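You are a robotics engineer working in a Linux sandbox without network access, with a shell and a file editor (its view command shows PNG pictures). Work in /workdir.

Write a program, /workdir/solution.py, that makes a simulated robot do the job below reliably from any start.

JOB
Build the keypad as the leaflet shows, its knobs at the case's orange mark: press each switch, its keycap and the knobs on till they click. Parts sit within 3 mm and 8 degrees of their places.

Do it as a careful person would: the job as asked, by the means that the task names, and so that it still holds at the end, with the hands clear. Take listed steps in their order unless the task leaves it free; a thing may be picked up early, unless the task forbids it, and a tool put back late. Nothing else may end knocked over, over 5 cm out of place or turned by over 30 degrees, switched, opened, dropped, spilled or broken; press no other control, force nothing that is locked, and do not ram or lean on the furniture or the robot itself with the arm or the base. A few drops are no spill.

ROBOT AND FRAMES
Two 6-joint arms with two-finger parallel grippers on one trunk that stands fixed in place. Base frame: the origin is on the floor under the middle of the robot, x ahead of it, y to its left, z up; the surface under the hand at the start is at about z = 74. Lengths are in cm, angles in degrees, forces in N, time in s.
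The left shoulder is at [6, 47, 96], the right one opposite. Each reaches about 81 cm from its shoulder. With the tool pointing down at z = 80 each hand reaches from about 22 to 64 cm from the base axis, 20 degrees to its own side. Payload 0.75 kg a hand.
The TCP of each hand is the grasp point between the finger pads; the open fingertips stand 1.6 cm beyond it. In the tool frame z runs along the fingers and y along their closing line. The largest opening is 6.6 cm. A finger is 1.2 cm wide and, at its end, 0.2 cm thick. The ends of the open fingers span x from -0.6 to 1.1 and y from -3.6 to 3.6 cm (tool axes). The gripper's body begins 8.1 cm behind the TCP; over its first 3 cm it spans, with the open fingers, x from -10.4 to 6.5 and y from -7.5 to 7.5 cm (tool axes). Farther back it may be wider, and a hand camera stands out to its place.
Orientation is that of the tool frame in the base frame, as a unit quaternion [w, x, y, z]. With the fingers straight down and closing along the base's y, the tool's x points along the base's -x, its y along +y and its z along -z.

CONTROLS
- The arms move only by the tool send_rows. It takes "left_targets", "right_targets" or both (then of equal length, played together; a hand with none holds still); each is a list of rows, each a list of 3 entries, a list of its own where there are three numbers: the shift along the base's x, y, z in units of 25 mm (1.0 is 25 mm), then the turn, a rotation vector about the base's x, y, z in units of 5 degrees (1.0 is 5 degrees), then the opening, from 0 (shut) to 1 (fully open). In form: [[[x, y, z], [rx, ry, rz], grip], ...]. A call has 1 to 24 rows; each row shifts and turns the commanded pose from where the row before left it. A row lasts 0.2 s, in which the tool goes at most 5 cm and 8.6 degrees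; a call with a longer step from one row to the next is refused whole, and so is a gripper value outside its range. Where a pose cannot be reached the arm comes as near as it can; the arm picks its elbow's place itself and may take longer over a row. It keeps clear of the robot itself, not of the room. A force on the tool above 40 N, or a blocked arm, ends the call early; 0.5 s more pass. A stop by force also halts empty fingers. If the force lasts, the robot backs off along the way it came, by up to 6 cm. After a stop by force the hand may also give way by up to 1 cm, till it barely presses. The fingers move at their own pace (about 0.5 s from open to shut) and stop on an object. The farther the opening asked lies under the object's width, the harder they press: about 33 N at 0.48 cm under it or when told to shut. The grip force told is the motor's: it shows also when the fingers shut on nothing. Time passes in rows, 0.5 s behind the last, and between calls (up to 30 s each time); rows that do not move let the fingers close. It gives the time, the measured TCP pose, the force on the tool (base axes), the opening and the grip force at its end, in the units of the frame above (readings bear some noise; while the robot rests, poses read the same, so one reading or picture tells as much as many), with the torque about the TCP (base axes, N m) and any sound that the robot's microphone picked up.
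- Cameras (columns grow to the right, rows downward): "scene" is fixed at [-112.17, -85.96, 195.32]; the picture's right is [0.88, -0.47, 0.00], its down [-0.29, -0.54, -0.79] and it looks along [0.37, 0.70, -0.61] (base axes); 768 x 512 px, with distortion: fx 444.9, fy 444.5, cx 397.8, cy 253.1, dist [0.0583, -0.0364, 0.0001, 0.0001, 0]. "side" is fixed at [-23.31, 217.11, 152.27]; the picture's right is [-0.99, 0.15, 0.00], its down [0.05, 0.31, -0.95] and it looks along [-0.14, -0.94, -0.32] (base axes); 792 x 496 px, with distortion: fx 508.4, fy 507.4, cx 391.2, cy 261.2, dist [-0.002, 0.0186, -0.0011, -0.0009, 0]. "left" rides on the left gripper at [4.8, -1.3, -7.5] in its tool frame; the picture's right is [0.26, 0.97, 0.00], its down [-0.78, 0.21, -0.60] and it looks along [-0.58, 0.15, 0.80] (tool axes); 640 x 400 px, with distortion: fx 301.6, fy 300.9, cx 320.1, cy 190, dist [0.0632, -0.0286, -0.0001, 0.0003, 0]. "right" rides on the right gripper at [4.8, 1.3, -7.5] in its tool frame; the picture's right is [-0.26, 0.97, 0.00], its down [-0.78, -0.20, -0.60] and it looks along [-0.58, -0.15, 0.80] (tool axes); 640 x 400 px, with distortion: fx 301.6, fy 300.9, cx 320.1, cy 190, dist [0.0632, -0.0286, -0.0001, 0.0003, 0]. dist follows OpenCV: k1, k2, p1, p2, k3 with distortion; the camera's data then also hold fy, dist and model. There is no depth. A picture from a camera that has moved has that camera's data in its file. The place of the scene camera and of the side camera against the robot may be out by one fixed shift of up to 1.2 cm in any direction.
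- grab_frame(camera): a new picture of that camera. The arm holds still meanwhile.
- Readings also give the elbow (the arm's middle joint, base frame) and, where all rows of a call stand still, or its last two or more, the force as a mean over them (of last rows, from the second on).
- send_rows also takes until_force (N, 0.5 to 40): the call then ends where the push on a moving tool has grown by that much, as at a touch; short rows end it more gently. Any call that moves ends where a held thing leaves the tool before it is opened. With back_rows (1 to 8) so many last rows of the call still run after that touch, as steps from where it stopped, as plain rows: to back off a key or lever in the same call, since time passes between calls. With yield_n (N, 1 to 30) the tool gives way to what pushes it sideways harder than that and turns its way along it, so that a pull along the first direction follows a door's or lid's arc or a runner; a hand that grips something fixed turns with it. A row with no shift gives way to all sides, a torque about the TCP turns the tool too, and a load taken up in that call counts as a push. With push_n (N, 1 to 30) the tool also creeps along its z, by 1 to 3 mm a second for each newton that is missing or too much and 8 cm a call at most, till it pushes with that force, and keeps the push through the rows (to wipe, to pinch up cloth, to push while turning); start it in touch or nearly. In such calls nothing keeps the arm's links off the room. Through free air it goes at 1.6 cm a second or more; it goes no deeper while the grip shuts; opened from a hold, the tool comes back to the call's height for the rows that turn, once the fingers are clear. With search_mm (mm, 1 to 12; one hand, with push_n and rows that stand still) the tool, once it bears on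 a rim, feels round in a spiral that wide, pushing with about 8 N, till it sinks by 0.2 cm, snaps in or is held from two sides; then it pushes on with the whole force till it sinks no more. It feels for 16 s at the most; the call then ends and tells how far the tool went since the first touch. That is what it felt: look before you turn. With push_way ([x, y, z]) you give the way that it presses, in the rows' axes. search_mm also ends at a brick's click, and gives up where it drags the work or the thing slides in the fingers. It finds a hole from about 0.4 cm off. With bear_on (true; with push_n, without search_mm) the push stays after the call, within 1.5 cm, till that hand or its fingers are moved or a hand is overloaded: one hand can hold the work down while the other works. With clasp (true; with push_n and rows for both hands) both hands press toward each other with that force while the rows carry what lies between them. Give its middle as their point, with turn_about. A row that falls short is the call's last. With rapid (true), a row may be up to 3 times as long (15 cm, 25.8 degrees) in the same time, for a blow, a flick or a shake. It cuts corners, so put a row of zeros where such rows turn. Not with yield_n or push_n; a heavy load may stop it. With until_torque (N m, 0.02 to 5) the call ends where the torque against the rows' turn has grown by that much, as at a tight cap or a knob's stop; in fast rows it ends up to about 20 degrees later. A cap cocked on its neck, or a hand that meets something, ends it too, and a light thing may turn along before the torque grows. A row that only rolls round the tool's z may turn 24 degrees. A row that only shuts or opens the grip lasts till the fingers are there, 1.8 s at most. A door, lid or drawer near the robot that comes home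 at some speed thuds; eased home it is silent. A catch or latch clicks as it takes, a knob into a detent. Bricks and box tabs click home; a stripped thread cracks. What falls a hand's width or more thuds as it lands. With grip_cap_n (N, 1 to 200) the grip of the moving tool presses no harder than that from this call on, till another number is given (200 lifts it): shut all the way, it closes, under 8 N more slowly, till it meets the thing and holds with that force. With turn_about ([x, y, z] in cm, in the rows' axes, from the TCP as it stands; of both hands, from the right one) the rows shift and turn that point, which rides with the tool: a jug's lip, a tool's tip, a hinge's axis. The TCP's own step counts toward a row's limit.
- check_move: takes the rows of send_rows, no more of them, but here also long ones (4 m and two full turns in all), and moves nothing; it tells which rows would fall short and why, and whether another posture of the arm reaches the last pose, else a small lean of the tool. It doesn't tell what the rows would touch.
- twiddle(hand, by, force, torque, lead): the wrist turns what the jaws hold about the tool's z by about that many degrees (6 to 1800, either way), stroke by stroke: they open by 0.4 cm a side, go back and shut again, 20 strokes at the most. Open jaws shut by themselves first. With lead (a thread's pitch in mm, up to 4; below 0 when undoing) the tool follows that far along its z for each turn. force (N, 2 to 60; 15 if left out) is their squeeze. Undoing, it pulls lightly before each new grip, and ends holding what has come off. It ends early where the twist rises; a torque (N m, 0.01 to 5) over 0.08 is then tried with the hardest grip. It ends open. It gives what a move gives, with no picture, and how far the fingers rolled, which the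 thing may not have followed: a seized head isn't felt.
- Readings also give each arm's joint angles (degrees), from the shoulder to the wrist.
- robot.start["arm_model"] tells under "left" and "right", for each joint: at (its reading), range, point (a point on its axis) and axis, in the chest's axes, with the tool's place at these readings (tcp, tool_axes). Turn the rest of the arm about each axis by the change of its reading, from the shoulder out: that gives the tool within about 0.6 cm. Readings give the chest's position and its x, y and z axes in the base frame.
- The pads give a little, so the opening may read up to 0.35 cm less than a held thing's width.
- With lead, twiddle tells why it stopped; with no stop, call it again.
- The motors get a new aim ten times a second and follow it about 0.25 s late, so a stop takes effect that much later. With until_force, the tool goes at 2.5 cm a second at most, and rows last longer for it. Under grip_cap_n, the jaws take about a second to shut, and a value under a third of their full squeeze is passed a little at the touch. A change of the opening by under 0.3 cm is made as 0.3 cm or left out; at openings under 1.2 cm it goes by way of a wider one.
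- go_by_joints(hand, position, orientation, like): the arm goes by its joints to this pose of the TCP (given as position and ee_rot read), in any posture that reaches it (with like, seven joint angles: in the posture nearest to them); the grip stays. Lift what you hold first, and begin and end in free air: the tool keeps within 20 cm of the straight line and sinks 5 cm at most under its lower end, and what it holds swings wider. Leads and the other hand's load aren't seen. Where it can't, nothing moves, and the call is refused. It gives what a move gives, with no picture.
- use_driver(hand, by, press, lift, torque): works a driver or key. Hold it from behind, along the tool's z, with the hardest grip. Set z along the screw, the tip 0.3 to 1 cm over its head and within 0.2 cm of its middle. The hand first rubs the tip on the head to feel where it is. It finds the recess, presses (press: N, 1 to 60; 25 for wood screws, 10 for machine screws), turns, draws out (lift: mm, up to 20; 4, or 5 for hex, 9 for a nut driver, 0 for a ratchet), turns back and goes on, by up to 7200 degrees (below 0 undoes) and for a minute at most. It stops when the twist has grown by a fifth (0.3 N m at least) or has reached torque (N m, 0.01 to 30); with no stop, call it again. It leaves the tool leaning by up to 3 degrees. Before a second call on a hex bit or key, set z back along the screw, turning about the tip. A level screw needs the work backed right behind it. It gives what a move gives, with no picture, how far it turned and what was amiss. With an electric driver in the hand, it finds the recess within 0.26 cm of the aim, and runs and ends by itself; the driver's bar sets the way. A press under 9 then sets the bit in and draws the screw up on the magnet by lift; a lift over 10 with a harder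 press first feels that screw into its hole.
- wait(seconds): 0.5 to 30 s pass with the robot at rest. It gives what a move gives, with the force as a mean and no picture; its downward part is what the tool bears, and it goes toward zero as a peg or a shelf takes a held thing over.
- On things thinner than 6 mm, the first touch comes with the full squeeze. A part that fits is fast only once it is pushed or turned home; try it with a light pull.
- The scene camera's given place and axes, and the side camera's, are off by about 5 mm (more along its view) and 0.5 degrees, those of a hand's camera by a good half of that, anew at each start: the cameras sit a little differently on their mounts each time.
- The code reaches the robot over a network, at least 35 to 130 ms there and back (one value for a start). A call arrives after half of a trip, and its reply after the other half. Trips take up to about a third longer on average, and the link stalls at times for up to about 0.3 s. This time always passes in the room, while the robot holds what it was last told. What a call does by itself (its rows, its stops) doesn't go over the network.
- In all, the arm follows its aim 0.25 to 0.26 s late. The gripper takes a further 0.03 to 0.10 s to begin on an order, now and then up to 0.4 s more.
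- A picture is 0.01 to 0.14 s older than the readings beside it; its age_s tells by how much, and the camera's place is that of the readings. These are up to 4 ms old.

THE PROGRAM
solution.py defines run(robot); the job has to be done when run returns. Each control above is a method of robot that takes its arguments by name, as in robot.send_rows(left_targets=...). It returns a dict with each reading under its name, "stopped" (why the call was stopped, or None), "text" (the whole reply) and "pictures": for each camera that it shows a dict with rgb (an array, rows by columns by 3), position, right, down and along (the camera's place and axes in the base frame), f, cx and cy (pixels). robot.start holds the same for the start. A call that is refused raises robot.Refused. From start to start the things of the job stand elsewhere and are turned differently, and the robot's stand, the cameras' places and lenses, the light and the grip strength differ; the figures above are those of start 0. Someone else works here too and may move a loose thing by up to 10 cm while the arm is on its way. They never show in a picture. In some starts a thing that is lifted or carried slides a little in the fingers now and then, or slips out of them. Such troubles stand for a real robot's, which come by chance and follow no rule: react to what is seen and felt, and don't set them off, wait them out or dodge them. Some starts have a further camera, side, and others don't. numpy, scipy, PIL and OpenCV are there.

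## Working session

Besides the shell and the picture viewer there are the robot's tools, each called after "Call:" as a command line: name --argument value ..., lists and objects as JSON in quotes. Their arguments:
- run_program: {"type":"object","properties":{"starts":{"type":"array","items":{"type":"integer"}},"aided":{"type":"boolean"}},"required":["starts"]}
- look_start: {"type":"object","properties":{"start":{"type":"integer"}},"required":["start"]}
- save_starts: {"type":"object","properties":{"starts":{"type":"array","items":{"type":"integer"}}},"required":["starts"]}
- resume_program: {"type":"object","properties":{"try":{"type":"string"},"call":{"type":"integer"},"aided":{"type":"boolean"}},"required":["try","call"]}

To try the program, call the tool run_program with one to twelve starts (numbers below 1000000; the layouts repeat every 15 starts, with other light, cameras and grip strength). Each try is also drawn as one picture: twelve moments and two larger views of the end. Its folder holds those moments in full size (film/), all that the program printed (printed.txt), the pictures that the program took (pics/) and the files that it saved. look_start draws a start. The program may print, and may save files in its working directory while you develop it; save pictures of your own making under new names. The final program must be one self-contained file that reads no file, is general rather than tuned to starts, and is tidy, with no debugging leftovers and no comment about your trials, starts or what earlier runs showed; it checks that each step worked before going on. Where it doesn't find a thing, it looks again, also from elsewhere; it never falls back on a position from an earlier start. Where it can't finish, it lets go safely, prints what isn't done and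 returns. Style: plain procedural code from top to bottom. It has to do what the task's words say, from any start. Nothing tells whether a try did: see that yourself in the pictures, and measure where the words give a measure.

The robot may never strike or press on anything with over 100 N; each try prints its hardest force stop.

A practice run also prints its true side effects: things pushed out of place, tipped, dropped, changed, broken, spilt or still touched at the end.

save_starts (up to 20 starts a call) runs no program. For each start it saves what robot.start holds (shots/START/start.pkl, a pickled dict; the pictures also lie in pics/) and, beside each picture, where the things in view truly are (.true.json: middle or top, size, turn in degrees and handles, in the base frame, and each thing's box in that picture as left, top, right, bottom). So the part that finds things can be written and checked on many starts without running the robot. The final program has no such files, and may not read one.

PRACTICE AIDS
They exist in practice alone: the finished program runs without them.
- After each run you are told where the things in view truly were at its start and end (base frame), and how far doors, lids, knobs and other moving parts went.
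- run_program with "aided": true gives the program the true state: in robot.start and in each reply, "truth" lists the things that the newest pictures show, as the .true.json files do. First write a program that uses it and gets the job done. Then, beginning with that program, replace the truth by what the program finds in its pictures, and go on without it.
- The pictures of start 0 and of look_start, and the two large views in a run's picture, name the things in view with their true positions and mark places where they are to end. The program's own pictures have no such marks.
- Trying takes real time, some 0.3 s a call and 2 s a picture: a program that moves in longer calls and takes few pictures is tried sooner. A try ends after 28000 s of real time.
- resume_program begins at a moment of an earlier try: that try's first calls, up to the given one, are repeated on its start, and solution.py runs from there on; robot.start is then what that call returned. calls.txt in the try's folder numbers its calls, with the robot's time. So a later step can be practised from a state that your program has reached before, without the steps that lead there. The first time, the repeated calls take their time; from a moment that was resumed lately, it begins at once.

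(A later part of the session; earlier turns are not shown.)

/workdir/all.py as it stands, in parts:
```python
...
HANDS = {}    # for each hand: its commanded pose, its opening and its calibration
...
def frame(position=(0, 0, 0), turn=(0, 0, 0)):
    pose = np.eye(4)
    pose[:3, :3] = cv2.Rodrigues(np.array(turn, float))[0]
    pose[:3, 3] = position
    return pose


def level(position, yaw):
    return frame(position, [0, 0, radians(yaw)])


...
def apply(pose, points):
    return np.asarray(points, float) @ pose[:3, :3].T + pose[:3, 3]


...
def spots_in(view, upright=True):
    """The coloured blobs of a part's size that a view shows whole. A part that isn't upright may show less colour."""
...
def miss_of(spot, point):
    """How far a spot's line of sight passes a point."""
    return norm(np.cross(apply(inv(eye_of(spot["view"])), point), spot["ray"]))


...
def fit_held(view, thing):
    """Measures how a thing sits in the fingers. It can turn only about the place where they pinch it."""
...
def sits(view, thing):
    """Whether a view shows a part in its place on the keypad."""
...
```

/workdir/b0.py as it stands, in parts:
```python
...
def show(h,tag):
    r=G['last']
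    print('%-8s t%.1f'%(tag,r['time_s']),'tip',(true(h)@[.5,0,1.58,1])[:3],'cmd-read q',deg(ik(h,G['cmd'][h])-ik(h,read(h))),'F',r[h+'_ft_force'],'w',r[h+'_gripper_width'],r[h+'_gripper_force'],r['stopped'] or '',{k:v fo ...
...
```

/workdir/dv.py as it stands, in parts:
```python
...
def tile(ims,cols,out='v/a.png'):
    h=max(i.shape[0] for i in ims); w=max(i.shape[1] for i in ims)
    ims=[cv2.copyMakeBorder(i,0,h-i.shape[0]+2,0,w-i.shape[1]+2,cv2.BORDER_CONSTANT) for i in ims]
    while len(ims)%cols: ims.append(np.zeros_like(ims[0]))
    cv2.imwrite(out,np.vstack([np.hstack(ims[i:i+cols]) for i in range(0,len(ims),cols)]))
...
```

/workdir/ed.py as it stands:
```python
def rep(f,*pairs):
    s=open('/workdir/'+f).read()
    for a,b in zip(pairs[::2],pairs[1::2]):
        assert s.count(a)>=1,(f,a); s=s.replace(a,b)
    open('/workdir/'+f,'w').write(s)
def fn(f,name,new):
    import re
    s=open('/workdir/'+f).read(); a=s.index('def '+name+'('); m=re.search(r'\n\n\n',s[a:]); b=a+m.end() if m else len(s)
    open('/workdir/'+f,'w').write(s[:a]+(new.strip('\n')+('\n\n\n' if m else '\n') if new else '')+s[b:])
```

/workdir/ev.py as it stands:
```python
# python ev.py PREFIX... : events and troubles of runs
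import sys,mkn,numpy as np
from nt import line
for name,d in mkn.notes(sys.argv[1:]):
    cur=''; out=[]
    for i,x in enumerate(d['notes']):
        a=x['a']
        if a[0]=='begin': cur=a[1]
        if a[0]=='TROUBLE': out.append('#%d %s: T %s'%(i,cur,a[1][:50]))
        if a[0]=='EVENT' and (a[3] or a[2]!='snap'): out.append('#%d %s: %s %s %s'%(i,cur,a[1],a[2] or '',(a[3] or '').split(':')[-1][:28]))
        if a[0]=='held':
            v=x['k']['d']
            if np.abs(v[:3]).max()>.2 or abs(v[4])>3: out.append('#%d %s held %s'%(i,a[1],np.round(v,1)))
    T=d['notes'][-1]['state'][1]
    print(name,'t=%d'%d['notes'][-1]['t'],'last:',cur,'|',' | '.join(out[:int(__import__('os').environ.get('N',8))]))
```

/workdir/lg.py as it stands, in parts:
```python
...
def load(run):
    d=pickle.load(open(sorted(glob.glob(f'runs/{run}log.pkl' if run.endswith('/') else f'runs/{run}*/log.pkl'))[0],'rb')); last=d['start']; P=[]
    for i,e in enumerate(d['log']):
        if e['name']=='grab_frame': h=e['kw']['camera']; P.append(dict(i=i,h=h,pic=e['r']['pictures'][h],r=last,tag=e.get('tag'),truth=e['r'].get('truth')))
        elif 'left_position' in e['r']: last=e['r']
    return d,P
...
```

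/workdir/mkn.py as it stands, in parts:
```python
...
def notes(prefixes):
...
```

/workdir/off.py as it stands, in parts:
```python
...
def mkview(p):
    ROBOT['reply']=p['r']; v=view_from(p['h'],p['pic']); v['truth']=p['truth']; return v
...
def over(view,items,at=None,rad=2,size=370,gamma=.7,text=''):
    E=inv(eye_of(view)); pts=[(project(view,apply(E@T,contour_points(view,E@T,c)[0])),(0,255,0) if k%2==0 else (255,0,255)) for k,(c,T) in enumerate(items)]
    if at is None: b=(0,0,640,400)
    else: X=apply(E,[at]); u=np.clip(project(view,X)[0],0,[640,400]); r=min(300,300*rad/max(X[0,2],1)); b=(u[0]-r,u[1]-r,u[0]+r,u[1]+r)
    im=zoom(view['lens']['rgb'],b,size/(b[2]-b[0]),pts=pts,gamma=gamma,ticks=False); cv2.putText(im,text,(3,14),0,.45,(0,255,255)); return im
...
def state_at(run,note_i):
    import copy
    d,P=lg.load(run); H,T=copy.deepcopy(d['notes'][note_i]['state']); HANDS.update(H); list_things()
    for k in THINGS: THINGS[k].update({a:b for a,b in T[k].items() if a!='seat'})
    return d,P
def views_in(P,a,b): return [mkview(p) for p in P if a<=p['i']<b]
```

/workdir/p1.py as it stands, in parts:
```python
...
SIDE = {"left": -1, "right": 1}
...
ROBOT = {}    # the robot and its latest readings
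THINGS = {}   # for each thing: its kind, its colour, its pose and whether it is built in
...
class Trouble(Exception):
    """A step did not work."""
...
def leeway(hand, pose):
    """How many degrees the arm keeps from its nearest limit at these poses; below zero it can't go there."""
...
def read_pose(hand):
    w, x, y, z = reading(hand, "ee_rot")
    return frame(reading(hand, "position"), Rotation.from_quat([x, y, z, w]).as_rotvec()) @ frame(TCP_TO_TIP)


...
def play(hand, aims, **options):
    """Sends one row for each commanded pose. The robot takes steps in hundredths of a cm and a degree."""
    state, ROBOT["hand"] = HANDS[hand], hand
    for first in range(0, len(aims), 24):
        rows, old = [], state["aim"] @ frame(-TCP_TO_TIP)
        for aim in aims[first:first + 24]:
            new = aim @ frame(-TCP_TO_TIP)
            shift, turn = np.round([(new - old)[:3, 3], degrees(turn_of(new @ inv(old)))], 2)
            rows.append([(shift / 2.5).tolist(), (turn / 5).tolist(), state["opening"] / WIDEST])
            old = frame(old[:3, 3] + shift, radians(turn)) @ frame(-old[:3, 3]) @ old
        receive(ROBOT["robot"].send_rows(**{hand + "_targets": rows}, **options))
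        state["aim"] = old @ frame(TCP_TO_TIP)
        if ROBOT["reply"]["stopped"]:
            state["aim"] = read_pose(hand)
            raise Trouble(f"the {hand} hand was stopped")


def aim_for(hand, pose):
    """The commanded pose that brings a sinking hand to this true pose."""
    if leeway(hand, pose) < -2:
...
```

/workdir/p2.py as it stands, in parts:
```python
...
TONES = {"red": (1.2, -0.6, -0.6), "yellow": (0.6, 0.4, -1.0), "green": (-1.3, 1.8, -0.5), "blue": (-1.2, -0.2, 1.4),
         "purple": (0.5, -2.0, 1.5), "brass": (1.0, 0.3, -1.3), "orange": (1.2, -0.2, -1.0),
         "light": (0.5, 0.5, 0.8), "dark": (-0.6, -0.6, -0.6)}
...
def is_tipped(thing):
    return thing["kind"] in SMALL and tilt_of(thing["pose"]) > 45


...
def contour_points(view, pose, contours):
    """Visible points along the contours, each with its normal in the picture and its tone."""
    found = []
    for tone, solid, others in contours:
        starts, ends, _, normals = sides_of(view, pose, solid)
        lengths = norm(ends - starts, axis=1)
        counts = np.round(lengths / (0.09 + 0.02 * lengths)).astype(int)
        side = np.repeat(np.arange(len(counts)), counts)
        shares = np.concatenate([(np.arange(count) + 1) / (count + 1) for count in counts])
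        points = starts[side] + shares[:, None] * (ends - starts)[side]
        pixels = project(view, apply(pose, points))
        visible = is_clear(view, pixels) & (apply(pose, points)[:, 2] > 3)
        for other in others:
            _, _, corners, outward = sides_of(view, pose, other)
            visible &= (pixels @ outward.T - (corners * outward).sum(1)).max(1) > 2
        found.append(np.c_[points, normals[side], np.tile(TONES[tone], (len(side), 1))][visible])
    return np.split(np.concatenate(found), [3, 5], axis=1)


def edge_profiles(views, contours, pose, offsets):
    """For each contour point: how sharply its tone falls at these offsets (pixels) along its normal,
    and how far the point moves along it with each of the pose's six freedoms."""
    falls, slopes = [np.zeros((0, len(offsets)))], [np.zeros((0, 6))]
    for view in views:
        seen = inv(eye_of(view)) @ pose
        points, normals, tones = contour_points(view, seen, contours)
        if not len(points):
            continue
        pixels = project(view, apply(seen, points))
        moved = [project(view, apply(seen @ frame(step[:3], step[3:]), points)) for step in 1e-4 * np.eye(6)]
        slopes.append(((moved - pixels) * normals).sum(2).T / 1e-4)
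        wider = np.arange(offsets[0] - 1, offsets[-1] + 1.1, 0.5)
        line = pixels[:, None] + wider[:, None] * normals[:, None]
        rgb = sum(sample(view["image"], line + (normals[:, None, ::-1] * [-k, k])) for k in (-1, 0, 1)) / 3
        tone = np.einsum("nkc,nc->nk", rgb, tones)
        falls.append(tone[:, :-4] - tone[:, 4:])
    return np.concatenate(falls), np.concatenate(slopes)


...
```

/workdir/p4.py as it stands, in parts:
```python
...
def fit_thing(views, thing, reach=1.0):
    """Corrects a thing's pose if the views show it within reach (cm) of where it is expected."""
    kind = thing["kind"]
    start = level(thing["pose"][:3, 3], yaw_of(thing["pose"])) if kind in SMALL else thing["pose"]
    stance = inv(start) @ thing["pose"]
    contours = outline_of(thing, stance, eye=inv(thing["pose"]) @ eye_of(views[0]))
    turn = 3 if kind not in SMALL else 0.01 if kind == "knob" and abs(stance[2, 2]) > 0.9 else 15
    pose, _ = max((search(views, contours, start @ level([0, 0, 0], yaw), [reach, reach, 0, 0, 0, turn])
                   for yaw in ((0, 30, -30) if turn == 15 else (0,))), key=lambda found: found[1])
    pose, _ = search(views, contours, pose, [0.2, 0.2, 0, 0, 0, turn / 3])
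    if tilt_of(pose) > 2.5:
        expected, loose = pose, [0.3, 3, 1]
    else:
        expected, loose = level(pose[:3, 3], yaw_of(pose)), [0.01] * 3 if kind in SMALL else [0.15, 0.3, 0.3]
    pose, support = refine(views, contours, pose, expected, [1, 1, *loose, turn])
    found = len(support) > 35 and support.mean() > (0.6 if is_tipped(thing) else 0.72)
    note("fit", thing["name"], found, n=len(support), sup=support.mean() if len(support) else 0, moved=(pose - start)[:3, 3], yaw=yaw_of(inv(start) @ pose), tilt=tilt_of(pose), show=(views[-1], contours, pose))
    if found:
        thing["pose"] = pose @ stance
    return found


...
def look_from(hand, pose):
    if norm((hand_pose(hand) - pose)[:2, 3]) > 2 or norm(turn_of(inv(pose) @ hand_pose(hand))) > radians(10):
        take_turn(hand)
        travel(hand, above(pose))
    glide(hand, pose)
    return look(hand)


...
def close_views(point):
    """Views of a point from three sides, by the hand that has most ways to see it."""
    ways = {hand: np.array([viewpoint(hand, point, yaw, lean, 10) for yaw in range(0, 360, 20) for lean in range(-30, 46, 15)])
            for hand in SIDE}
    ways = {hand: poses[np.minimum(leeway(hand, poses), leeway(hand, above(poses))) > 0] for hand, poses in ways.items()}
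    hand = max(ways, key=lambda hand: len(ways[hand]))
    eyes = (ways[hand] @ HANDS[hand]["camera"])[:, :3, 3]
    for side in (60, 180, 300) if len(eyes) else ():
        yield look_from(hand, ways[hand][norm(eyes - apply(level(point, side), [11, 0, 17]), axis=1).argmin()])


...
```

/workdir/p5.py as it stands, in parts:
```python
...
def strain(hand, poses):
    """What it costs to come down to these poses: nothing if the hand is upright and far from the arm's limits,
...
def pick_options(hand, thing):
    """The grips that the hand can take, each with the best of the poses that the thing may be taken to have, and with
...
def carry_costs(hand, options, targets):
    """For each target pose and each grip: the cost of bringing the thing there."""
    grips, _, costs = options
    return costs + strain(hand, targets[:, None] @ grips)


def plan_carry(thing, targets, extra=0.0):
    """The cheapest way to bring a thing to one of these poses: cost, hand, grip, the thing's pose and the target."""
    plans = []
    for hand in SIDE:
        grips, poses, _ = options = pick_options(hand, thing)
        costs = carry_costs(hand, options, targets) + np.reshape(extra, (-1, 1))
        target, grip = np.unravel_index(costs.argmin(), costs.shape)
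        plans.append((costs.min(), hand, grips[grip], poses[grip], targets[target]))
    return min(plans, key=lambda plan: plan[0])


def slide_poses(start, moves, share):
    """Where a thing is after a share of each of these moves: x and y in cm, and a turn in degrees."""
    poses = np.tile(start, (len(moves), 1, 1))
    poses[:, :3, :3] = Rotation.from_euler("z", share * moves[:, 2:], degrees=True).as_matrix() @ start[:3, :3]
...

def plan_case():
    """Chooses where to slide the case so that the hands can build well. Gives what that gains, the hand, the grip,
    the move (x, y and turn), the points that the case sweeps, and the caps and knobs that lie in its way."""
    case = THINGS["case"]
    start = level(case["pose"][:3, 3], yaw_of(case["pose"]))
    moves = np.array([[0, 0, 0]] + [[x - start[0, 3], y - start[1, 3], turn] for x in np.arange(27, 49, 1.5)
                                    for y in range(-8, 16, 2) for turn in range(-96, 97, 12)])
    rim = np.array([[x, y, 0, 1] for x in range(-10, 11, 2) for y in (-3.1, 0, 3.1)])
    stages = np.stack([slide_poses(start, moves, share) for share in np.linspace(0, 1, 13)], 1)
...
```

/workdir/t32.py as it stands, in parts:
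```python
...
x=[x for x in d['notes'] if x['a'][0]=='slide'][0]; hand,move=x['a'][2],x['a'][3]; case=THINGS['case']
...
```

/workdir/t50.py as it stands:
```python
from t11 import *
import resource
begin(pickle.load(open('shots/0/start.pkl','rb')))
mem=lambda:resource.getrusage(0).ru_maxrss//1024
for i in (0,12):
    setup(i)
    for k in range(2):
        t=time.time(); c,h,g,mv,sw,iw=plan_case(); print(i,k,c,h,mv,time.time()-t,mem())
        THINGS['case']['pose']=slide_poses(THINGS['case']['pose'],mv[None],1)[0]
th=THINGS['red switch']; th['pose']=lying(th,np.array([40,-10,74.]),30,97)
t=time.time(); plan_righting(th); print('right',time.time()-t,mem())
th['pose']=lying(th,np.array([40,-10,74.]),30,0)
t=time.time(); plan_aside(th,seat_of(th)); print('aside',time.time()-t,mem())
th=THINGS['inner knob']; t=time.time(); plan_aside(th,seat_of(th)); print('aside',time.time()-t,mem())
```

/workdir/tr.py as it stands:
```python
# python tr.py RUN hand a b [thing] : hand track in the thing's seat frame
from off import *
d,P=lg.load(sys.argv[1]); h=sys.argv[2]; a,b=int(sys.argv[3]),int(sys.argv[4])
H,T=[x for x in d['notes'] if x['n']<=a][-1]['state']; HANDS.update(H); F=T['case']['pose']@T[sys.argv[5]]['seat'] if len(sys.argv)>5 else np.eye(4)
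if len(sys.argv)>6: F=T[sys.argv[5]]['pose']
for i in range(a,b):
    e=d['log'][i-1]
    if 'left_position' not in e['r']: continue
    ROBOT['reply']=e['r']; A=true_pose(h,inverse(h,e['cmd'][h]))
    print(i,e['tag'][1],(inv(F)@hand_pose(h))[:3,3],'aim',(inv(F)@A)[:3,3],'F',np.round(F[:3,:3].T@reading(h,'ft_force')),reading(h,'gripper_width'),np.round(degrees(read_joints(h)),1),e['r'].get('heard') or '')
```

```bash
cd /workdir && python - <<'E'
from ed import *
rep('p5.py','''    return costs + strain(hand, targets[:, None] @ grips)
''','''    batches = np.array_split(targets, 1 + len(targets) // 100)
    return costs + np.concatenate([strain(hand, batch[:, None] @ grips) for batch in batches])
''','''    plans = []
    for hand in SIDE:
        options = pick_options(hand, case)
        total = costs[free, None] + carry_costs(hand, options, stages[free, -1])
        for stage in range(2, 12, 2):
            total[leeway(hand, stages[free, stage, None] @ options[0]) < 1] = np.inf
        move, grip = np.unravel_index(total.argmin(), total.shape)
        move = np.flatnonzero(free)[move]
        plans.append((min(costs[0], 999) - total.min(), hand, options[0][grip], moves[move], swept[move].reshape(-1, 3),
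                      [part for part, blocks in zip(parts, in_way) if blocks[move]]))
    return max(plans, key=lambda plan: plan[0])
''','''    cost, hand, grip, move = best_slide(stages, costs)
    return (min(costs[0], 999) - cost, hand, grip, moves[move], swept[move].reshape(-1, 3),
            [part for part, blocks in zip(parts, in_way) if blocks[move]])
''','''def plan_case():''','''def best_slide(ways, costs):
    """Of these ways for the case, the cheapest that a hand can follow throughout: cost, hand, grip and its number."""
    best = (np.inf, None, None, 0)
    for hand in SIDE:
        for grip, _, effort in zip(*pick_options(hand, THINGS["case"])):
            rivals = np.flatnonzero(costs + effort < best[0])
            totals = costs[rivals] + effort + strain(hand, ways[rivals, -1] @ grip)
            rivals, totals = rivals[totals < best[0]], totals[totals < best[0]]
            totals[(leeway(hand, ways[rivals, 1:] @ grip) < 1).any(1)] = np.inf
            if np.isfinite(totals).any():
                best = (totals.min(), hand, grip, rivals[totals.argmin()])
    return best


def plan_case():''')
rep('p1.py','''            raise Trouble(f"the {hand} hand was stopped")
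''','''            raise Trouble(f"the {hand} hand was stopped")
        if "out of reach" in ROBOT["reply"]["text"]:
            state["aim"] = read_pose(hand)
            raise Trouble(f"the {hand} hand can't reach that far")
''')
E
python t50.py
```

```text
0 0 313.65111749864286 right [-17.3  -8.7  84. ] 8.029438972473145 249
0 1 -0.01534020494793964 right [0. 0. 0.] 8.589421510696411 290
12 0 8.068681432091388 right [ -8.6  -3.  -36. ] 7.700652837753296 290
12 1 -0.007627991528465827 right [0. 0. 0.] 7.704986810684204 290
right 2.5501909255981445 290
aside 4.2560131549835205 290
aside 4.187955141067505 290
```

```bash
cd /workdir && N=20 python ev.py 043_start66 043_start63 | cut -c1-1200; python nt.py 043_start66/ 'green cap|knob|TROUBLE|candidate|found|slide|aside' | cut -c1-190 | head -70
```

```text
043_start66 t=3311 last: inner knob | #172 green cap: T the fingers missed the green cap | #175 green cap: T the green cap isn't where it was | #225 inner knob: T the inner knob isn't where it was
043_start63 t=1546 last: outer knob | #50 plate held [-0.  -0.  -0.4 -0.1  0.4 -0. ] | #94 yellow switch: T the yellow switch doesn't go in
#6 c85 fit inner knob True n=288 sup=1.00 moved=[-0.03 0.01 -0.00] yaw=-0.01 tilt=0.00
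#8 c85 fit green cap True n=230 sup=0.96 moved=[-0.01 0.02 0.00] yaw=-17.76 tilt=0.00
#9 c85 fit outer knob True n=288 sup=0.99 moved=[0.05 -0.01 -0.00] yaw=-0.01 tilt=0.00
#23 c85 found [] 
#24 c85 slide 178.66 left [-17.79 5.91 -96.00] [] 
#30 c107 slide 1.86 left [1.30 -0.18 -12.00] [] 
#167 c579 begin green cap 
#168 c579 plan green cap 0.95 right 
#169 c584 fit green cap True n=70 sup=1.00 moved=[-0.01 -0.04 0.00] yaw=0.66 tilt=0.00
#171 c591 grip green cap width=0.00 lean=-12.00
#172 c594 TROUBLE the fingers missed the green cap 
#173 c599 plan green cap 0.95 right 
#174 c602 fit green cap False n=77 sup=0.00 moved=[-0.00 -0.00 0.00] yaw=-11.25 tilt=0.00
#175 c602 TROUBLE the green cap isn't where it was 
#178 c652 fit inner knob True n=96 sup=0.88 moved=[-0.01 0.01 -0.00] yaw=-0.01 tilt=0.00
#179 c652 fit outer knob True n=96 sup=0.93 moved=[-0.01 -0.03 -0.00] yaw=-0.01 tilt=0.00
#181 c652 candidate green 7 at=[35.83 -5.23 74.55]
#182 c666 examined green cap 0.78 3 at=[35.83 -5.20 74.08] tilt=0.00 yaw=73.83 lift=-0.11
#183 c666 found [] 
#184 c666 plan green cap 0.94 right 
#185 c671 fit green cap True n=70 sup=1.00 moved=[-0.03 -0.00 0.00] yaw=-0.87 tilt=0.00
#187 c678 grip green cap width=1.74 lean=-15.00
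#188 c680 held green cap n=40 sup=1.00 d=[0.04 0.02 0.03 -0.04 -0.75 -0.13] tilt=0.99
#189 c687 held green cap n=40 sup=0.78 d=[-0.00 -0.00 -0.01 -0.03 0.42 0.07] tilt=0.60
#195 c702 home green cap n=70 sup=1.00 d=[-0.03 0.02 -0.01 -0.00 0.00 -0.30] far=0.04
#222 c777 begin inner knob 
#223 c777 plan inner knob 3.95 right 
#224 c783 fit inner knob False n=96 sup=0.70 moved=[0.02 -0.11 0.00] yaw=-0.01 tilt=0.00
#225 c783 TROUBLE the inner knob isn't where it was 
#226 c834 fit outer knob True n=96 sup=0.92 moved=[0.05 -0.01 -0.00] yaw=-0.01 tilt=0.00
#228 c834 candidate yellow 7 at=[55.76 -6.79 74.80]
#229 c848 found [inner knob] 
#230 c892 fit outer knob True n=96 sup=1.00 moved=[-0.04 0.01 -0.00] yaw=-0.01 tilt=0.00
#232 c892 candidate yellow 6 at=[55.84 -6.79 74.80]
#233 c906 found [inner knob] 
#234 c950 fit outer knob True n=96 sup=1.00 moved=[0.03 -0.02 -0.00] yaw=-0.01 tilt=0.00
#236 c950 candidate yellow 5 at=[55.73 -6.79 74.80]
#237 c964 found [inner knob] 
#238 c1008 fit outer knob True n=96 sup=1.00 moved=[-0.00 0.12 -0.00] yaw=-0.01 tilt=0.00
#240 c1008 candidate yellow 5 at=[55.74 -6.79 74.80]
#241 c1022 found [inner knob] 
#242 c1066 fit outer knob True n=96 sup=0.97 moved=[-0.02 -0.10 -0.00] yaw=-0.01 tilt=0.00
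#244 c1066 candidate yellow 7 at=[55.73 -6.79 74.80]
#245 c1080 found [inner knob] 
#246 c1124 fit outer knob True n=96 sup=1.00 moved=[0.03 0.08 -0.00] yaw=-0.01 tilt=0.00
#248 c1124 candidate yellow 6 at=[55.72 -6.79 74.80]
#249 c1138 found [inner knob] 
#250 c1182 fit outer knob True n=96 sup=1.00 moved=[0.00 -0.09 -0.00] yaw=-0.01 tilt=0.00
#252 c1182 candidate yellow 6 at=[55.73 -6.81 74.80]
#253 c1196 found [inner knob] 
#254 c1240 fit outer knob True n=96 sup=1.00 moved=[-0.02 0.02 -0.00] yaw=-0.01 tilt=0.00
#256 c1240 candidate yellow 7 at=[55.72 -6.78 74.80]
#257 c1254 found [inner knob] 
#258 c1298 fit outer knob True n=96 sup=1.00 moved=[0.02 0.07 -0.00] yaw=-0.01 tilt=0.00
#260 c1298 candidate yellow 4 at=[55.73 -6.79 74.80]
#261 c1312 found [inner knob] 
#262 c1356 fit outer knob True n=96 sup=0.96 moved=[-0.02 -0.08 -0.00] yaw=-0.01 tilt=0.00
#264 c1356 candidate yellow 7 at=[55.74 -6.79 74.80]
#265 c1370 found [inner knob] 
#266 c1414 fit outer knob True n=96 sup=0.79 moved=[0.01 0.11 -0.00] yaw=-0.01 tilt=0.00
#268 c1414 candidate yellow 5 at=[55.72 -6.79 74.80]
#269 c1428 candidate yellow 1 at=[60.04 25.15 74.80]
#270 c1442 candidate yellow 1 at=[58.37 25.49 74.80]
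#271 c1456 found [inner knob] 
#272 c1499 fit outer knob True n=96 sup=1.00 moved=[0.01 -0.04 -0.00] yaw=-0.01 tilt=0.00
#274 c1499 candidate yellow 5 at=[55.74 -6.82 74.80]
#275 c1513 found [inner knob] 
#276 c1557 fit outer knob True n=96 sup=0.97 moved=[0.03 -0.07 -0.00] yaw=-0.01 tilt=0.00
#278 c1557 candidate yellow 6 at=[55.75 -6.80 74.80]
#279 c1571 found [inner knob] 
```

```bash
cd /workdir && cat > t51.py <<'E'
from off import *
d,P=state_at('043_start66/',228); ROBOT['sounds']=[]
V=views_in(P,780,783)+views_in(P,834,848); pt=np.array([55.76,-6.79,74.8]); ims=[]
th=dict(THINGS['inner knob'],pose=frame([55.76,-6.79,74]))
for v in V:
    print([(s['colour'],round(float(s['hue']),1),round(miss_of(s,pt),2)) for s in spots_in(v,False)])
    ims.append(over(v,[],pt,3,300)); ims.append(over(v,[],None,3,480))
cv2.imwrite('v/a.png',tile(ims,4)[...,::-1])
E
python t51.py; python tr.py 043_start66/ right 580 592 'green cap' | cut -c1-200
```

```text
[]
[]
[('red', 4.2, np.float64(10.67)), ('red', 6.1, np.float64(11.79)), ('yellow', 38.1, np.float64(11.14)), ('yellow', 38.6, np.float64(11.15)), ('yellow', 39.2, np.float64(11.38)), ('yellow', 43.1, np.float64(10.7)), ('yellow', 39.9, np.float64(0.03)), ('green', 121.2, np.float64(10.77)), ('blue', 224.9, np.float64(10.86)), ('purple', 276.3, np.float64(10.96))]
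[]
580 rise [-2.33  0.1   6.05] aim [-1.96 -0.23  5.69] F [-0.  0. -7.] 6.6 [ 64.6  61.9  40.1   4.7  72.1 137.6] 
581 travel [-17.04  -9.86   6.85] aim [-1.71 -0.42  9.6 ] F [ 12. -18.  -3.] 6.6 [ 47.   50.4  60.6   5.   59.9 148.8] 
582 glide [-16.9  -10.29   2.69] aim [-16.81 -10.37   9.62] F [ 0. -1.  5.] 6.6 [ 46.9  53.1  64.6   5.6  50.6 148. ] 
583 look_from [-16.93 -10.22   2.54] aim [-16.78 -10.44   2.97] F [-2.  2.  4.] 6.6 [ 46.9  53.2  64.6   5.6  50.6 148. ] 
585 glide [-16.85 -10.23   1.34] aim [-16.78 -10.44   2.97] F [ 2. -2.  5.] 2.7 [ 46.9  54.4  64.9   6.   49.  146.7] 
586 steer [-16.97 -10.19   0.11] aim [-16.81 -10.43   1.56] F [ 2. -2.  5.] 2.7 [ 46.8  55.5  65.5   6.2  47.3 146.3] 
587 steer [-17.02 -10.13  -0.7 ] aim [-16.92 -10.36   0.37] F [ 2. -2.  6.] 2.7 [ 46.8  56.3  65.8   6.3  46.3 146.2] 
588 steer [-17.04 -10.11  -1.68] aim [-16.96 -10.3   -0.5 ] F [ 2. -2.  5.] 2.7 [ 46.8  57.3  66.    6.4  45.1 146.1] 
589 steer [-17.08 -10.09  -2.62] aim [-16.98 -10.28  -1.46] F [ 2. -1.  4.] 2.7 [ 46.8  58.3  66.    6.6  44.1 145.8] 
590 set_fingers [-16.99  -9.87  -2.7 ] aim [-16.99 -10.28  -2.31] F [1. 1. 7.] 1.67 [ 46.9  58.3  66.3   7.   44.  145.7] 
591 set_fingers [-17.05  -9.9   -2.72] aim [-16.99 -10.28  -2.31] F [-1.  4.  7.] 0.0 [ 46.8  58.3  66.3   7.   43.9 145.6] Traceback (most recent call last):
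  File "/workdir/t51.py", line 8, in <module>
    cv2.imwrite('v/a.png',tile(ims,4)[...,::-1])
                          ~~~~~~~~~~~^^^^^^^^^^
TypeError: 'NoneType' object is not subscriptable
```

View /workdir/v/a.png

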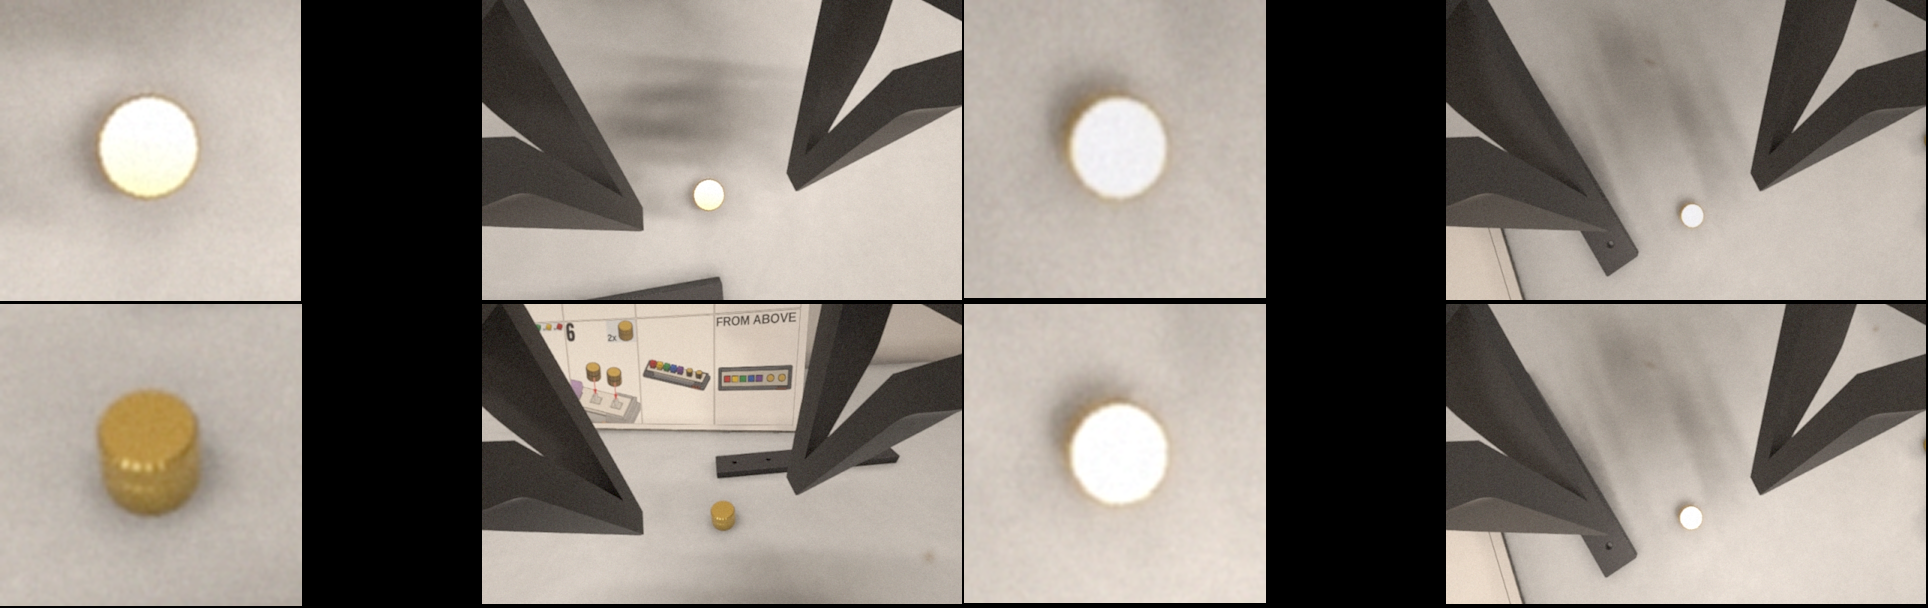

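```bash
cd /workdir && cat ms.py mkn.py | head -40; cat > t52.py <<'E'
import sys,mkn
for name,d in mkn.notes(sys.argv[1:]):
    L=[(i,x['a'][0],x['a'][1],round(float(x['k']['sup']),2)) for i,x in enumerate(d['notes']) if x['a'][0] in('fit','home','held') and 0.3<x['k']['sup']<(0.8 if x['a'][0]!='held' else .62)]
    print(name,L[:12])
E
python t52.py 043
```

```text
# python ms.py box cols width RUN:id,id ... : overlays from several runs
import sys,lg,cv2
from dv import zoom,tile
box=eval(sys.argv[1]) or (0,0,640,400); cols=int(sys.argv[2]); W=int(sys.argv[3]); ims=[]
for a in sys.argv[4:]:
  r,ids=a.split(':'); d,P=lg.load(r.replace('_','_start')+'/' if 'start' not in r else r)
  for i in eval('['+ids+']'):
    x=d['notes'][int(i)]
    if i!=int(i): pic,u=[p for p in P if p['i']>=x['n']][0]['pic'],[]
    else: pic,u=x['k'].get('show') or ([p for p in P if p['i']<x['n']][-1]['pic'],[])
    im=zoom(pic['rgb'],box,W/cols/(box[2]-box[0]),pts=[(u,(0,255,0))] if len(u) else [],gamma=.75,ticks=False); cv2.putText(im,r+' %g '%i+' '.join(map(str,x['a'][:2])),(4,16),0,.5,(0,255,255)); ims.append(im)
tile(ims,cols)
# caches notes (no pictures) of runs
import glob,pickle,os
def notes(prefixes):
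    for r in prefixes:
        for f in sorted(glob.glob(f'runs/{r}*/')):
            c=f'/tmp/notes_{f[5:-1]}.pkl'
            if not os.path.exists(c):
                if not os.path.exists(f+'log.pkl'): continue
                d=pickle.load(open(f+'log.pkl','rb'))
                for x in d['notes']: x['k'].pop('show',None)
                for e in d['log']: e['r'].pop('pictures',None)
                d['start'].pop('pictures',None); pickle.dump(d,open(c,'wb'))
            yield f[5:-1],pickle.load(open(c,'rb'))
043_start61 []
043_start62 [(50, 'fit', 'case', 0.68), (51, 'fit', 'case', 0.71), (52, 'fit', 'case', 0.7), (54, 'held', 'plate', 0.59), (69, 'fit', 'outer knob', 0.6), (84, 'fit', 'case', 0.67), (85, 'fit', 'case', 0.71), (278, 'fit', 'outer knob', 0.76)]
043_start63 []
043_start65 [(38, 'fit', 'outer knob', 0.79)]
043_start66 [(177, 'fit', 'purple cap', 0.78), (224, 'fit', 'inner knob', 0.7), (266, 'fit', 'outer knob', 0.79)]
043_start67 []
043_start68 [(59, 'fit', 'case', 0.78), (74, 'fit', 'case', 0.76), (138, 'fit', 'case', 0.79), (150, 'fit', 'case', 0.79), (166, 'fit', 'case', 0.8), (214, 'fit', 'case', 0.79), (218, 'fit', 'case', 0.75)]
043_start69 [(127, 'home', 'blue switch', 0.55)]
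043_start71 []
043_start73 [(32, 'fit', 'inner knob', 0.72), (257, 'fit', 'case', 0.79)]
```

```bash
cd /workdir && python ms.py 0 3 1800 043_62:50,51,69,84 043_65:38 043_68:74,218 043_69:127 043_73:32; N=20 python ev.py 043_start62
```

```text
043_start62 t=1698 last: outer knob | #53 plate: T the case isn't where it was
```

View /workdir/v/a.png

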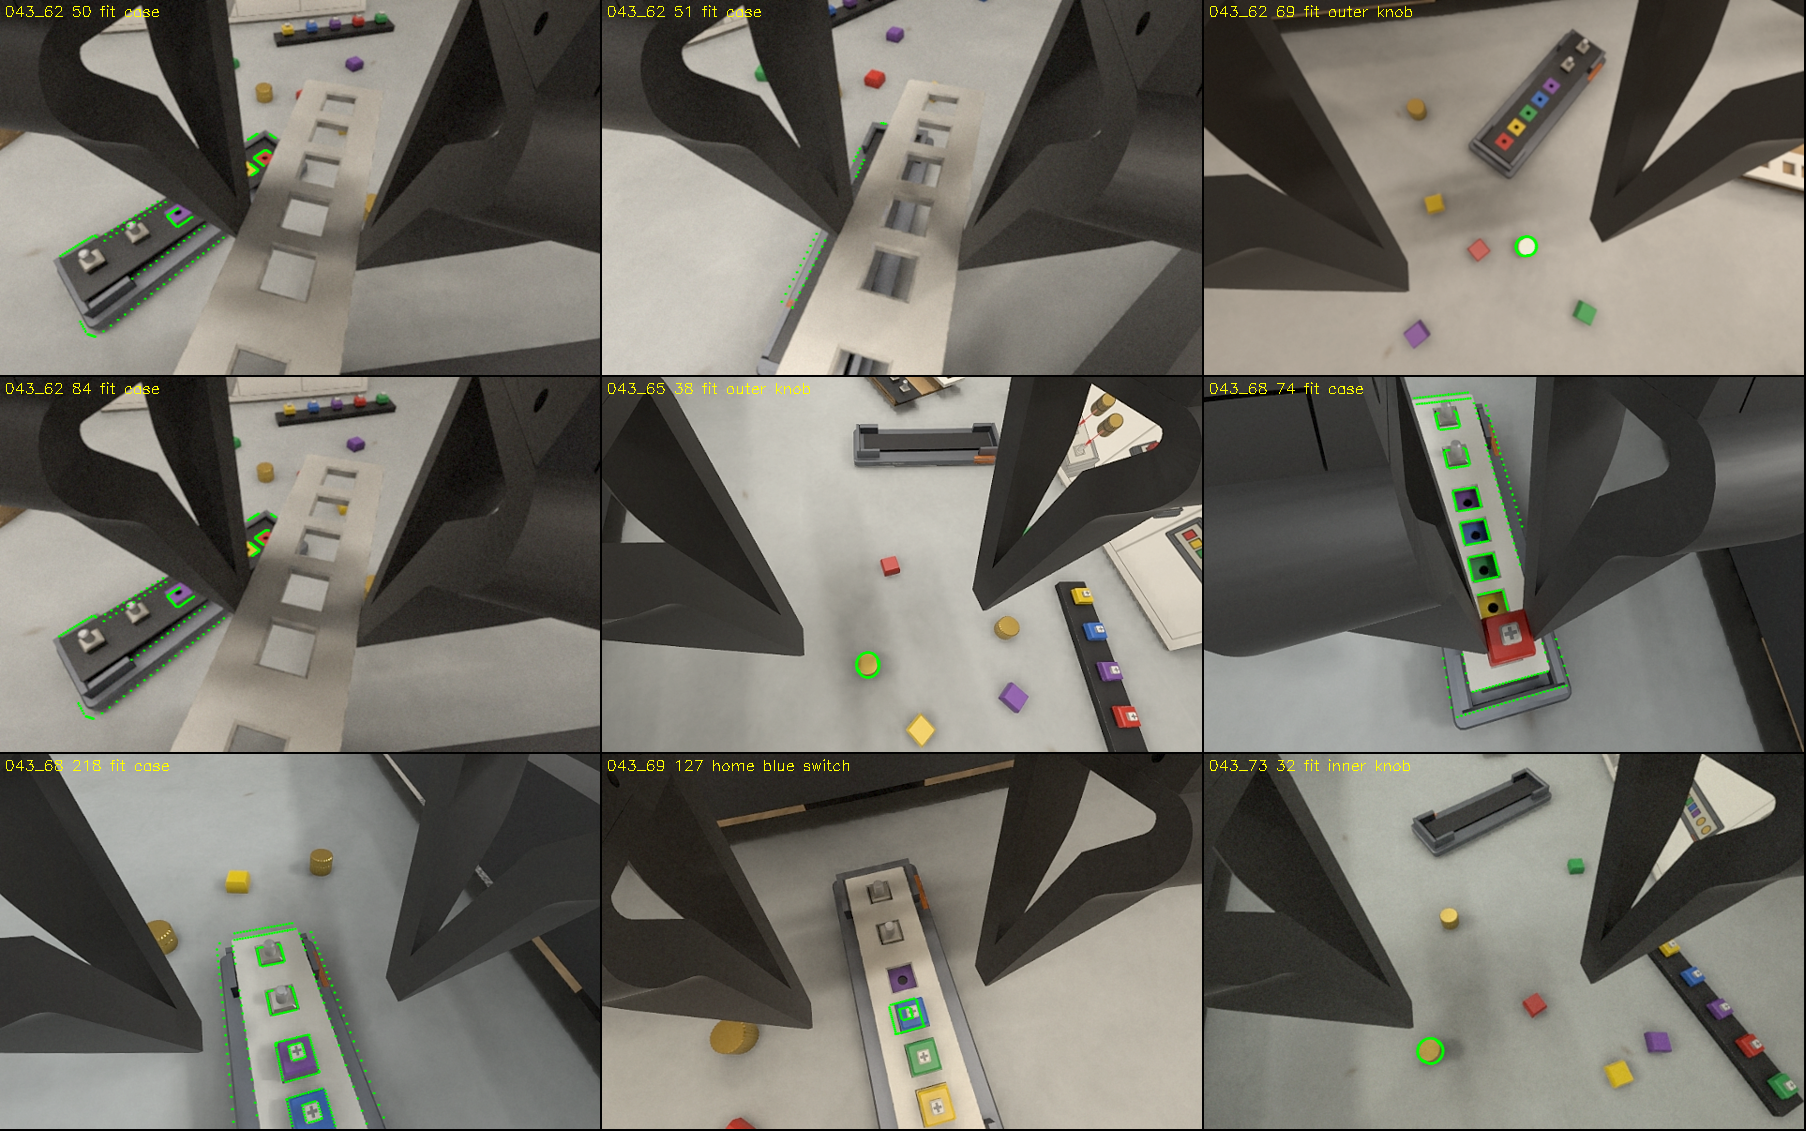

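```bash
cd /workdir && cat > t52.py <<'E'
import sys,mkn,numpy as np
S={}
for name,d in mkn.notes(sys.argv[1:]):
    for i,x in enumerate(d['notes']):
        if x['a'][0]=='fit' and x['a'][1]=='case':
            T=x['state'][1]; st=int(T['board']['built'])+int(T['plate']['built'])
            S.setdefault(st,[]).append((round(float(x['k']['sup']),2),name[1:3]+'_'+name[9:],i,x['k']['n'],d['log'][x['n']-1]['tag'][1][:9]))
for k,v in S.items():
    v.sort(); print(k,len(v),np.percentile([a[0] for a in v],[5,25,50]),[' '.join(map(str,a)) for a in v if a[0]<.77])
E
python t52.py 03[4-9] 04[0-3]
```

```text
0 144 [0.86 0.93 0.96] ['0.03 43_65 25 211 look_from', '0.15 43_61 25 172 look_from', '0.19 40_45 25 180 look_from', '0.2 42_50 25 225 look_from']
1 88 [0.1235 0.71   0.97  ] ['0.05 43_62 72 1332 overview', '0.09 42_47 166 1204 overview', '0.11 42_47 250 1414 overview', '0.12 42_47 201 1489 overview', '0.12 42_47 335 1367 overview', '0.13 42_47 116 1437 overview', '0.13 42_47 149 1588 overview', '0.13 42_47 316 1645 overview', '0.14 42_47 97 1579 overview', '0.14 42_47 131 1469 overview', '0.14 42_47 284 1604 overview', '0.15 42_47 233 1747 overview', '0.15 42_47 350 1324 overview', '0.15 42_47 368 1743 overview', '0.16 42_47 266 1521 overview', '0.17 42_47 182 1363 overview', '0.65 40_49 49 182 look_past', '0.67 42_47 81 1760 overview', '0.67 43_62 84 187 look_past', '0.68 43_62 50 187 look_past', '0.7 43_62 52 50 look_past', '0.71 43_62 51 34 look_past', '0.71 43_62 85 35 look_past']
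2 295 [0.85 0.93 0.97] ['0.73 40_49 62 310 look_from', '0.75 43_68 218 358 look_from', '0.76 43_68 74 405 look_from']
```

```bash
cd /workdir && python - <<'E'
from ed import *
rep('p4.py','(0.6 if is_tipped(thing) else 0.72)','(0.6 if kind == "case" or is_tipped(thing) else 0.72)',
'''    for side in (60, 180, 300) if len(eyes) else ():
        yield look_from(hand, ways[hand][norm(eyes - apply(level(point, side), [11, 0, 17]), axis=1).argmin()])
''','''    repeats = np.zeros(len(eyes))
    for side in (60, 180, 300) if len(eyes) else ():
        best = (norm(eyes - apply(level(point, side), [11, 0, 17]), axis=1) + repeats).argmin()
        repeats += 10 * np.maximum(8 - norm(eyes - eyes[best], axis=1), 0)
        yield look_from(hand, ways[hand][best])
''')
rep('p2.py','''np.tile(TONES[tone], (len(side), 1))][visible])
    return np.split(np.concatenate(found), [3, 5], axis=1)''','''np.tile(tones, (len(side), 1))][visible])
    return np.split(np.concatenate(found), [3, 5], axis=1)''',
'''        found.append(np.c_[''','''        tones = TONES[tone] + TONES["light" if tone == "brass" else tone]    # brass may glare white
        found.append(np.c_[''',
'''each with its normal in the picture and its tone."""''','''each with its normal in the picture and the two tones it may show."""''',
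'''        tone = np.einsum("nkc,nc->nk", rgb, tones)
        falls.append(tone[:, :-4] - tone[:, 4:])
''','''        richness = np.einsum("nkc,ntc->nkt", rgb, tones.reshape(-1, 2, 3))
        falls.append((richness[:, :-4] - richness[:, 4:]).max(2))
''')
E
cat > t53.py <<'E'
import off
from off import *
def nn(*a,**k): print(a,k['n'],'%.2f'%k['sup'],k.get('moved'),k.get('d'),end=' || ')
off.note=nn; ims=[]
for run in ('043_start66/','043_start62/','043_start65/','043_start73/','043_start68/'):
    d,P=lg.load(run)
    for i,x in enumerate(d['notes']):
        if x['a'][0] in('fit','home','held') and 'knob' in x['a'][1] and (x['k']['sup']<.9 or x['a'][0]!='fit') and i<400:
            import copy
            H,T=copy.deepcopy(x['state']); HANDS.update(H); THINGS.update(T)
            p=next(p for p in P if p['pic'] is x['k']['show'][0]); v=mkview(p); th=THINGS[x['a'][1]]
            if th['pose'] is None: continue
            {'fit':lambda:fit_thing([v],th),'home':lambda:sits(v,th),'held':lambda:fit_held(v,th)}[x['a'][0]](); print('%.2f'%x['k']['sup'],x['k'].get('moved'),x['k'].get('d'))
E
python t53.py | sed 's/None//g; s/np.True_//' | cut -c1-200
```

```text
('fit', 'inner knob', ) 96 0.85 [-0.01  0.   -0.  ]  || 0.88 [-0.01  0.01 -0.  ] 
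('fit', 'inner knob', ) 96 0.90 [ 0.05  0.02 -0.  ]  || 0.70 [ 0.02 -0.11  0.  ] 
('fit', 'outer knob', ) 96 0.80 [ 0.01  0.11 -0.  ]  || 0.79 [ 0.01  0.11 -0.  ] 
('fit', 'outer knob', np.False_) 96 0.68 [-0.02  0.26 -0.  ]  || 0.60 [-0.1 -0.   0. ] 
('fit', 'inner knob', ) 96 0.88 [-0.05 -0.03 -0.  ]  || 0.90 [-0.04 -0.01 -0.  ] 
('held', 'inner knob') 51 1.00  [-0.02  0.01  0.    0.08 -0.07 -0.01] || 1.00  [-0.02  0.01  0.    0.08 -0.07 -0.01]
('held', 'inner knob') 51 1.00  [-0.01 -0.01  0.02  0.16 -0.51 -0.  ] || 1.00  [-0.01 -0.01  0.02  0.15 -0.49 -0.01]
('home', 'inner knob') 96 0.99  [ 0.09 -0.01 -0.02  0.03  0.03  0.  ] || 0.99  [ 0.09 -0.01 -0.02  0.03  0.02  0.  ]
('fit', 'outer knob', ) 96 0.74 [-0.02  0.02 -0.  ]  || 0.76 [-0.02  0.02 -0.  ] 
('held', 'outer knob') 54 0.96  [ 0.02  0.01  0.02 -0.18 -0.47 -0.01] || 1.00  [ 0.02  0.01  0.02 -0.18 -0.46 -0.01]
('held', 'outer knob') 54 0.83  [ 0.01 -0.    0.03  0.06 -0.85  0.02] || 0.67  [ 0.01  0.    0.01 -0.09 -0.32  0.01]
('home', 'outer knob') 96 0.91  [ 0.    0.   -0.03  0.04  0.05 -0.  ] || 0.91  [ 0.    0.   -0.03  0.04  0.05 -0.  ]
('fit', 'outer knob', np.False_) 96 0.72 [-0.02  0.01 -0.  ]  || 0.79 [-0.02  0.01 -0.  ] 
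('held', 'inner knob') 53 0.96  [ 0.07  0.    0.02 -0.01 -0.61 -0.  ] || 0.96  [ 0.07  0.01  0.02  0.01 -0.6  -0.  ]
('held', 'inner knob') 54 0.94  [ 0.01  0.    0.    0.03 -0.07 -0.02] || 1.00  [ 0.01  0.   -0.    0.01 -0.02 -0.01]
('home', 'inner knob') 96 1.00  [-0.01  0.01 -0.03  0.03  0.05 -0.  ] || 0.96  [-0.    0.01 -0.03  0.03  0.05 -0.  ]
('fit', 'outer knob', ) 96 0.77 [ 0.02 -0.03 -0.  ]  || 0.85 [ 0.01  0.01 -0.  ] 
('held', 'outer knob') 47 1.00  [ 0.08  0.03  0.01 -0.41  0.05 -0.01] || 1.00  [ 0.08  0.02  0.01 -0.21 -0.32 -0.02]
('held', 'outer knob') 47 0.87  [-0.    0.01  0.   -0.35  0.05 -0.01] || 0.79  [-0.    0.01  0.   -0.28  0.02 -0.01]
('home', 'outer knob') 96 0.95  [ 0.   -0.04 -0.02  0.01  0.02  0.  ] || 0.94  [ 0.   -0.04 -0.02  0.02  0.02  0.  ]
('fit', 'inner knob', np.False_) 96 0.68 [ 0.02 -0.04 -0.  ]  || 0.72 [ 0.02 -0.03 -0.  ] 
('held', 'inner knob') 50 0.98  [ 0.02  0.02  0.04 -0.05 -0.58 -0.  ] || 1.00  [ 0.02  0.02  0.04 -0.04 -0.57 -0.  ]
('held', 'inner knob') 48 1.00  [ 0.   -0.01  0.01  0.19 -0.35  0.01] || 1.00  [ 0.   -0.01  0.01  0.19 -0.35  0.01]
('home', 'inner knob') 96 0.98  [ 0.07  0.   -0.03  0.02  0.05 -0.  ] || 0.99  [ 0.07 -0.   -0.03  0.02  0.05 -0.  ]
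('held', 'outer knob') 52 0.98  [ 0.02 -0.01  0.02 -0.08  0.31  0.01] || 1.00  [ 0.02 -0.01  0.02 -0.08  0.31  0.01]
('held', 'outer knob') 51 0.96  [-0.   -0.   -0.    0.02 -0.05  0.01] || 1.00  [-0.   -0.   -0.    0.04 -0.03 -0.01]
('home', 'outer knob') 96 1.00  [-0.    0.06 -0.01 -0.04  0.01  0.  ] || 1.00  [-0.01  0.06 -0.01 -0.04  0.    0.  ]
('held', 'inner knob') 49 0.98  [-0.02 -0.01  0.02 -0.04  0.45 -0.  ] || 0.98  [-0.02 -0.01  0.02 -0.04  0.45 -0.  ]
('held', 'inner knob') 49 1.00  [-0.03  0.01 -0.03 -0.03 -0.58 -0.01] || 1.00  [-0.03  0.01 -0.03 -0.02 -0.66 -0.01]
('home', 'inner knob') 96 1.00  [ 0.04 -0.03 -0.03 -0.01 -0.05  0.  ] || 1.00  [ 0.04 -0.03 -0.03 -0.   -0.05  0.  ]
('fit', 'outer knob', ) 96 0.85 [ 0.02  0.05 -0.  ]  || 0.90 [ 0.02  0.05 -0.  ] 
('held', 'outer knob') 51 1.00  [-0.13 -0.01  0.    0.22  0.07  0.01] || 1.00  [-0.13 -0.01  0.01  0.18  0.14  0.  ]
('held', 'outer knob') 50 1.00  [ 0.01  0.    0.01 -0.19  0.41  0.02] || 1.00  [ 0.01  0.    0.02 -0.19  0.43  0.02]
('home', 'outer knob') 96 0.96  [-0.03  0.01 -0.02 -0.   -0.02  0.  ] || 0.97  [-0.04  0.02 -0.02 -0.01 -0.03  0.  ]
```

```bash
cd /workdir && cat > t53.py <<'E'
import off,copy
from off import *
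last={}
def nn(*a,**k): last.update(k)
off.note=nn; ims=[]
for run in ('043_start66/','043_start62/','043_start65/','043_start73/','043_start68/'):
    d,P=lg.load(run)
    for i,x in enumerate(d['notes']):
        if x['a'][0] in('fit',) and 'knob' in x['a'][1] and (x['k']['sup']<.9) and i<400:
            H,T=copy.deepcopy(x['state']); HANDS.update(H); THINGS.update(T)
            p=next(p for p in P if p['pic'] is x['k']['show'][0]); v=mkview(p); th=THINGS[x['a'][1]]
            if th['pose'] is None: continue
            fit_thing([v],th); _,c,T=last['show']
            ims.append(over(v,[(c,T)],apply(T,[0,0,1]),1.5,300,text='%.2f was %.2f %s'%(last['sup'],x['k']['sup'],last['moved'][:2])))
tile(ims,5)
E
python t53.py
```

```text
(no output)
```

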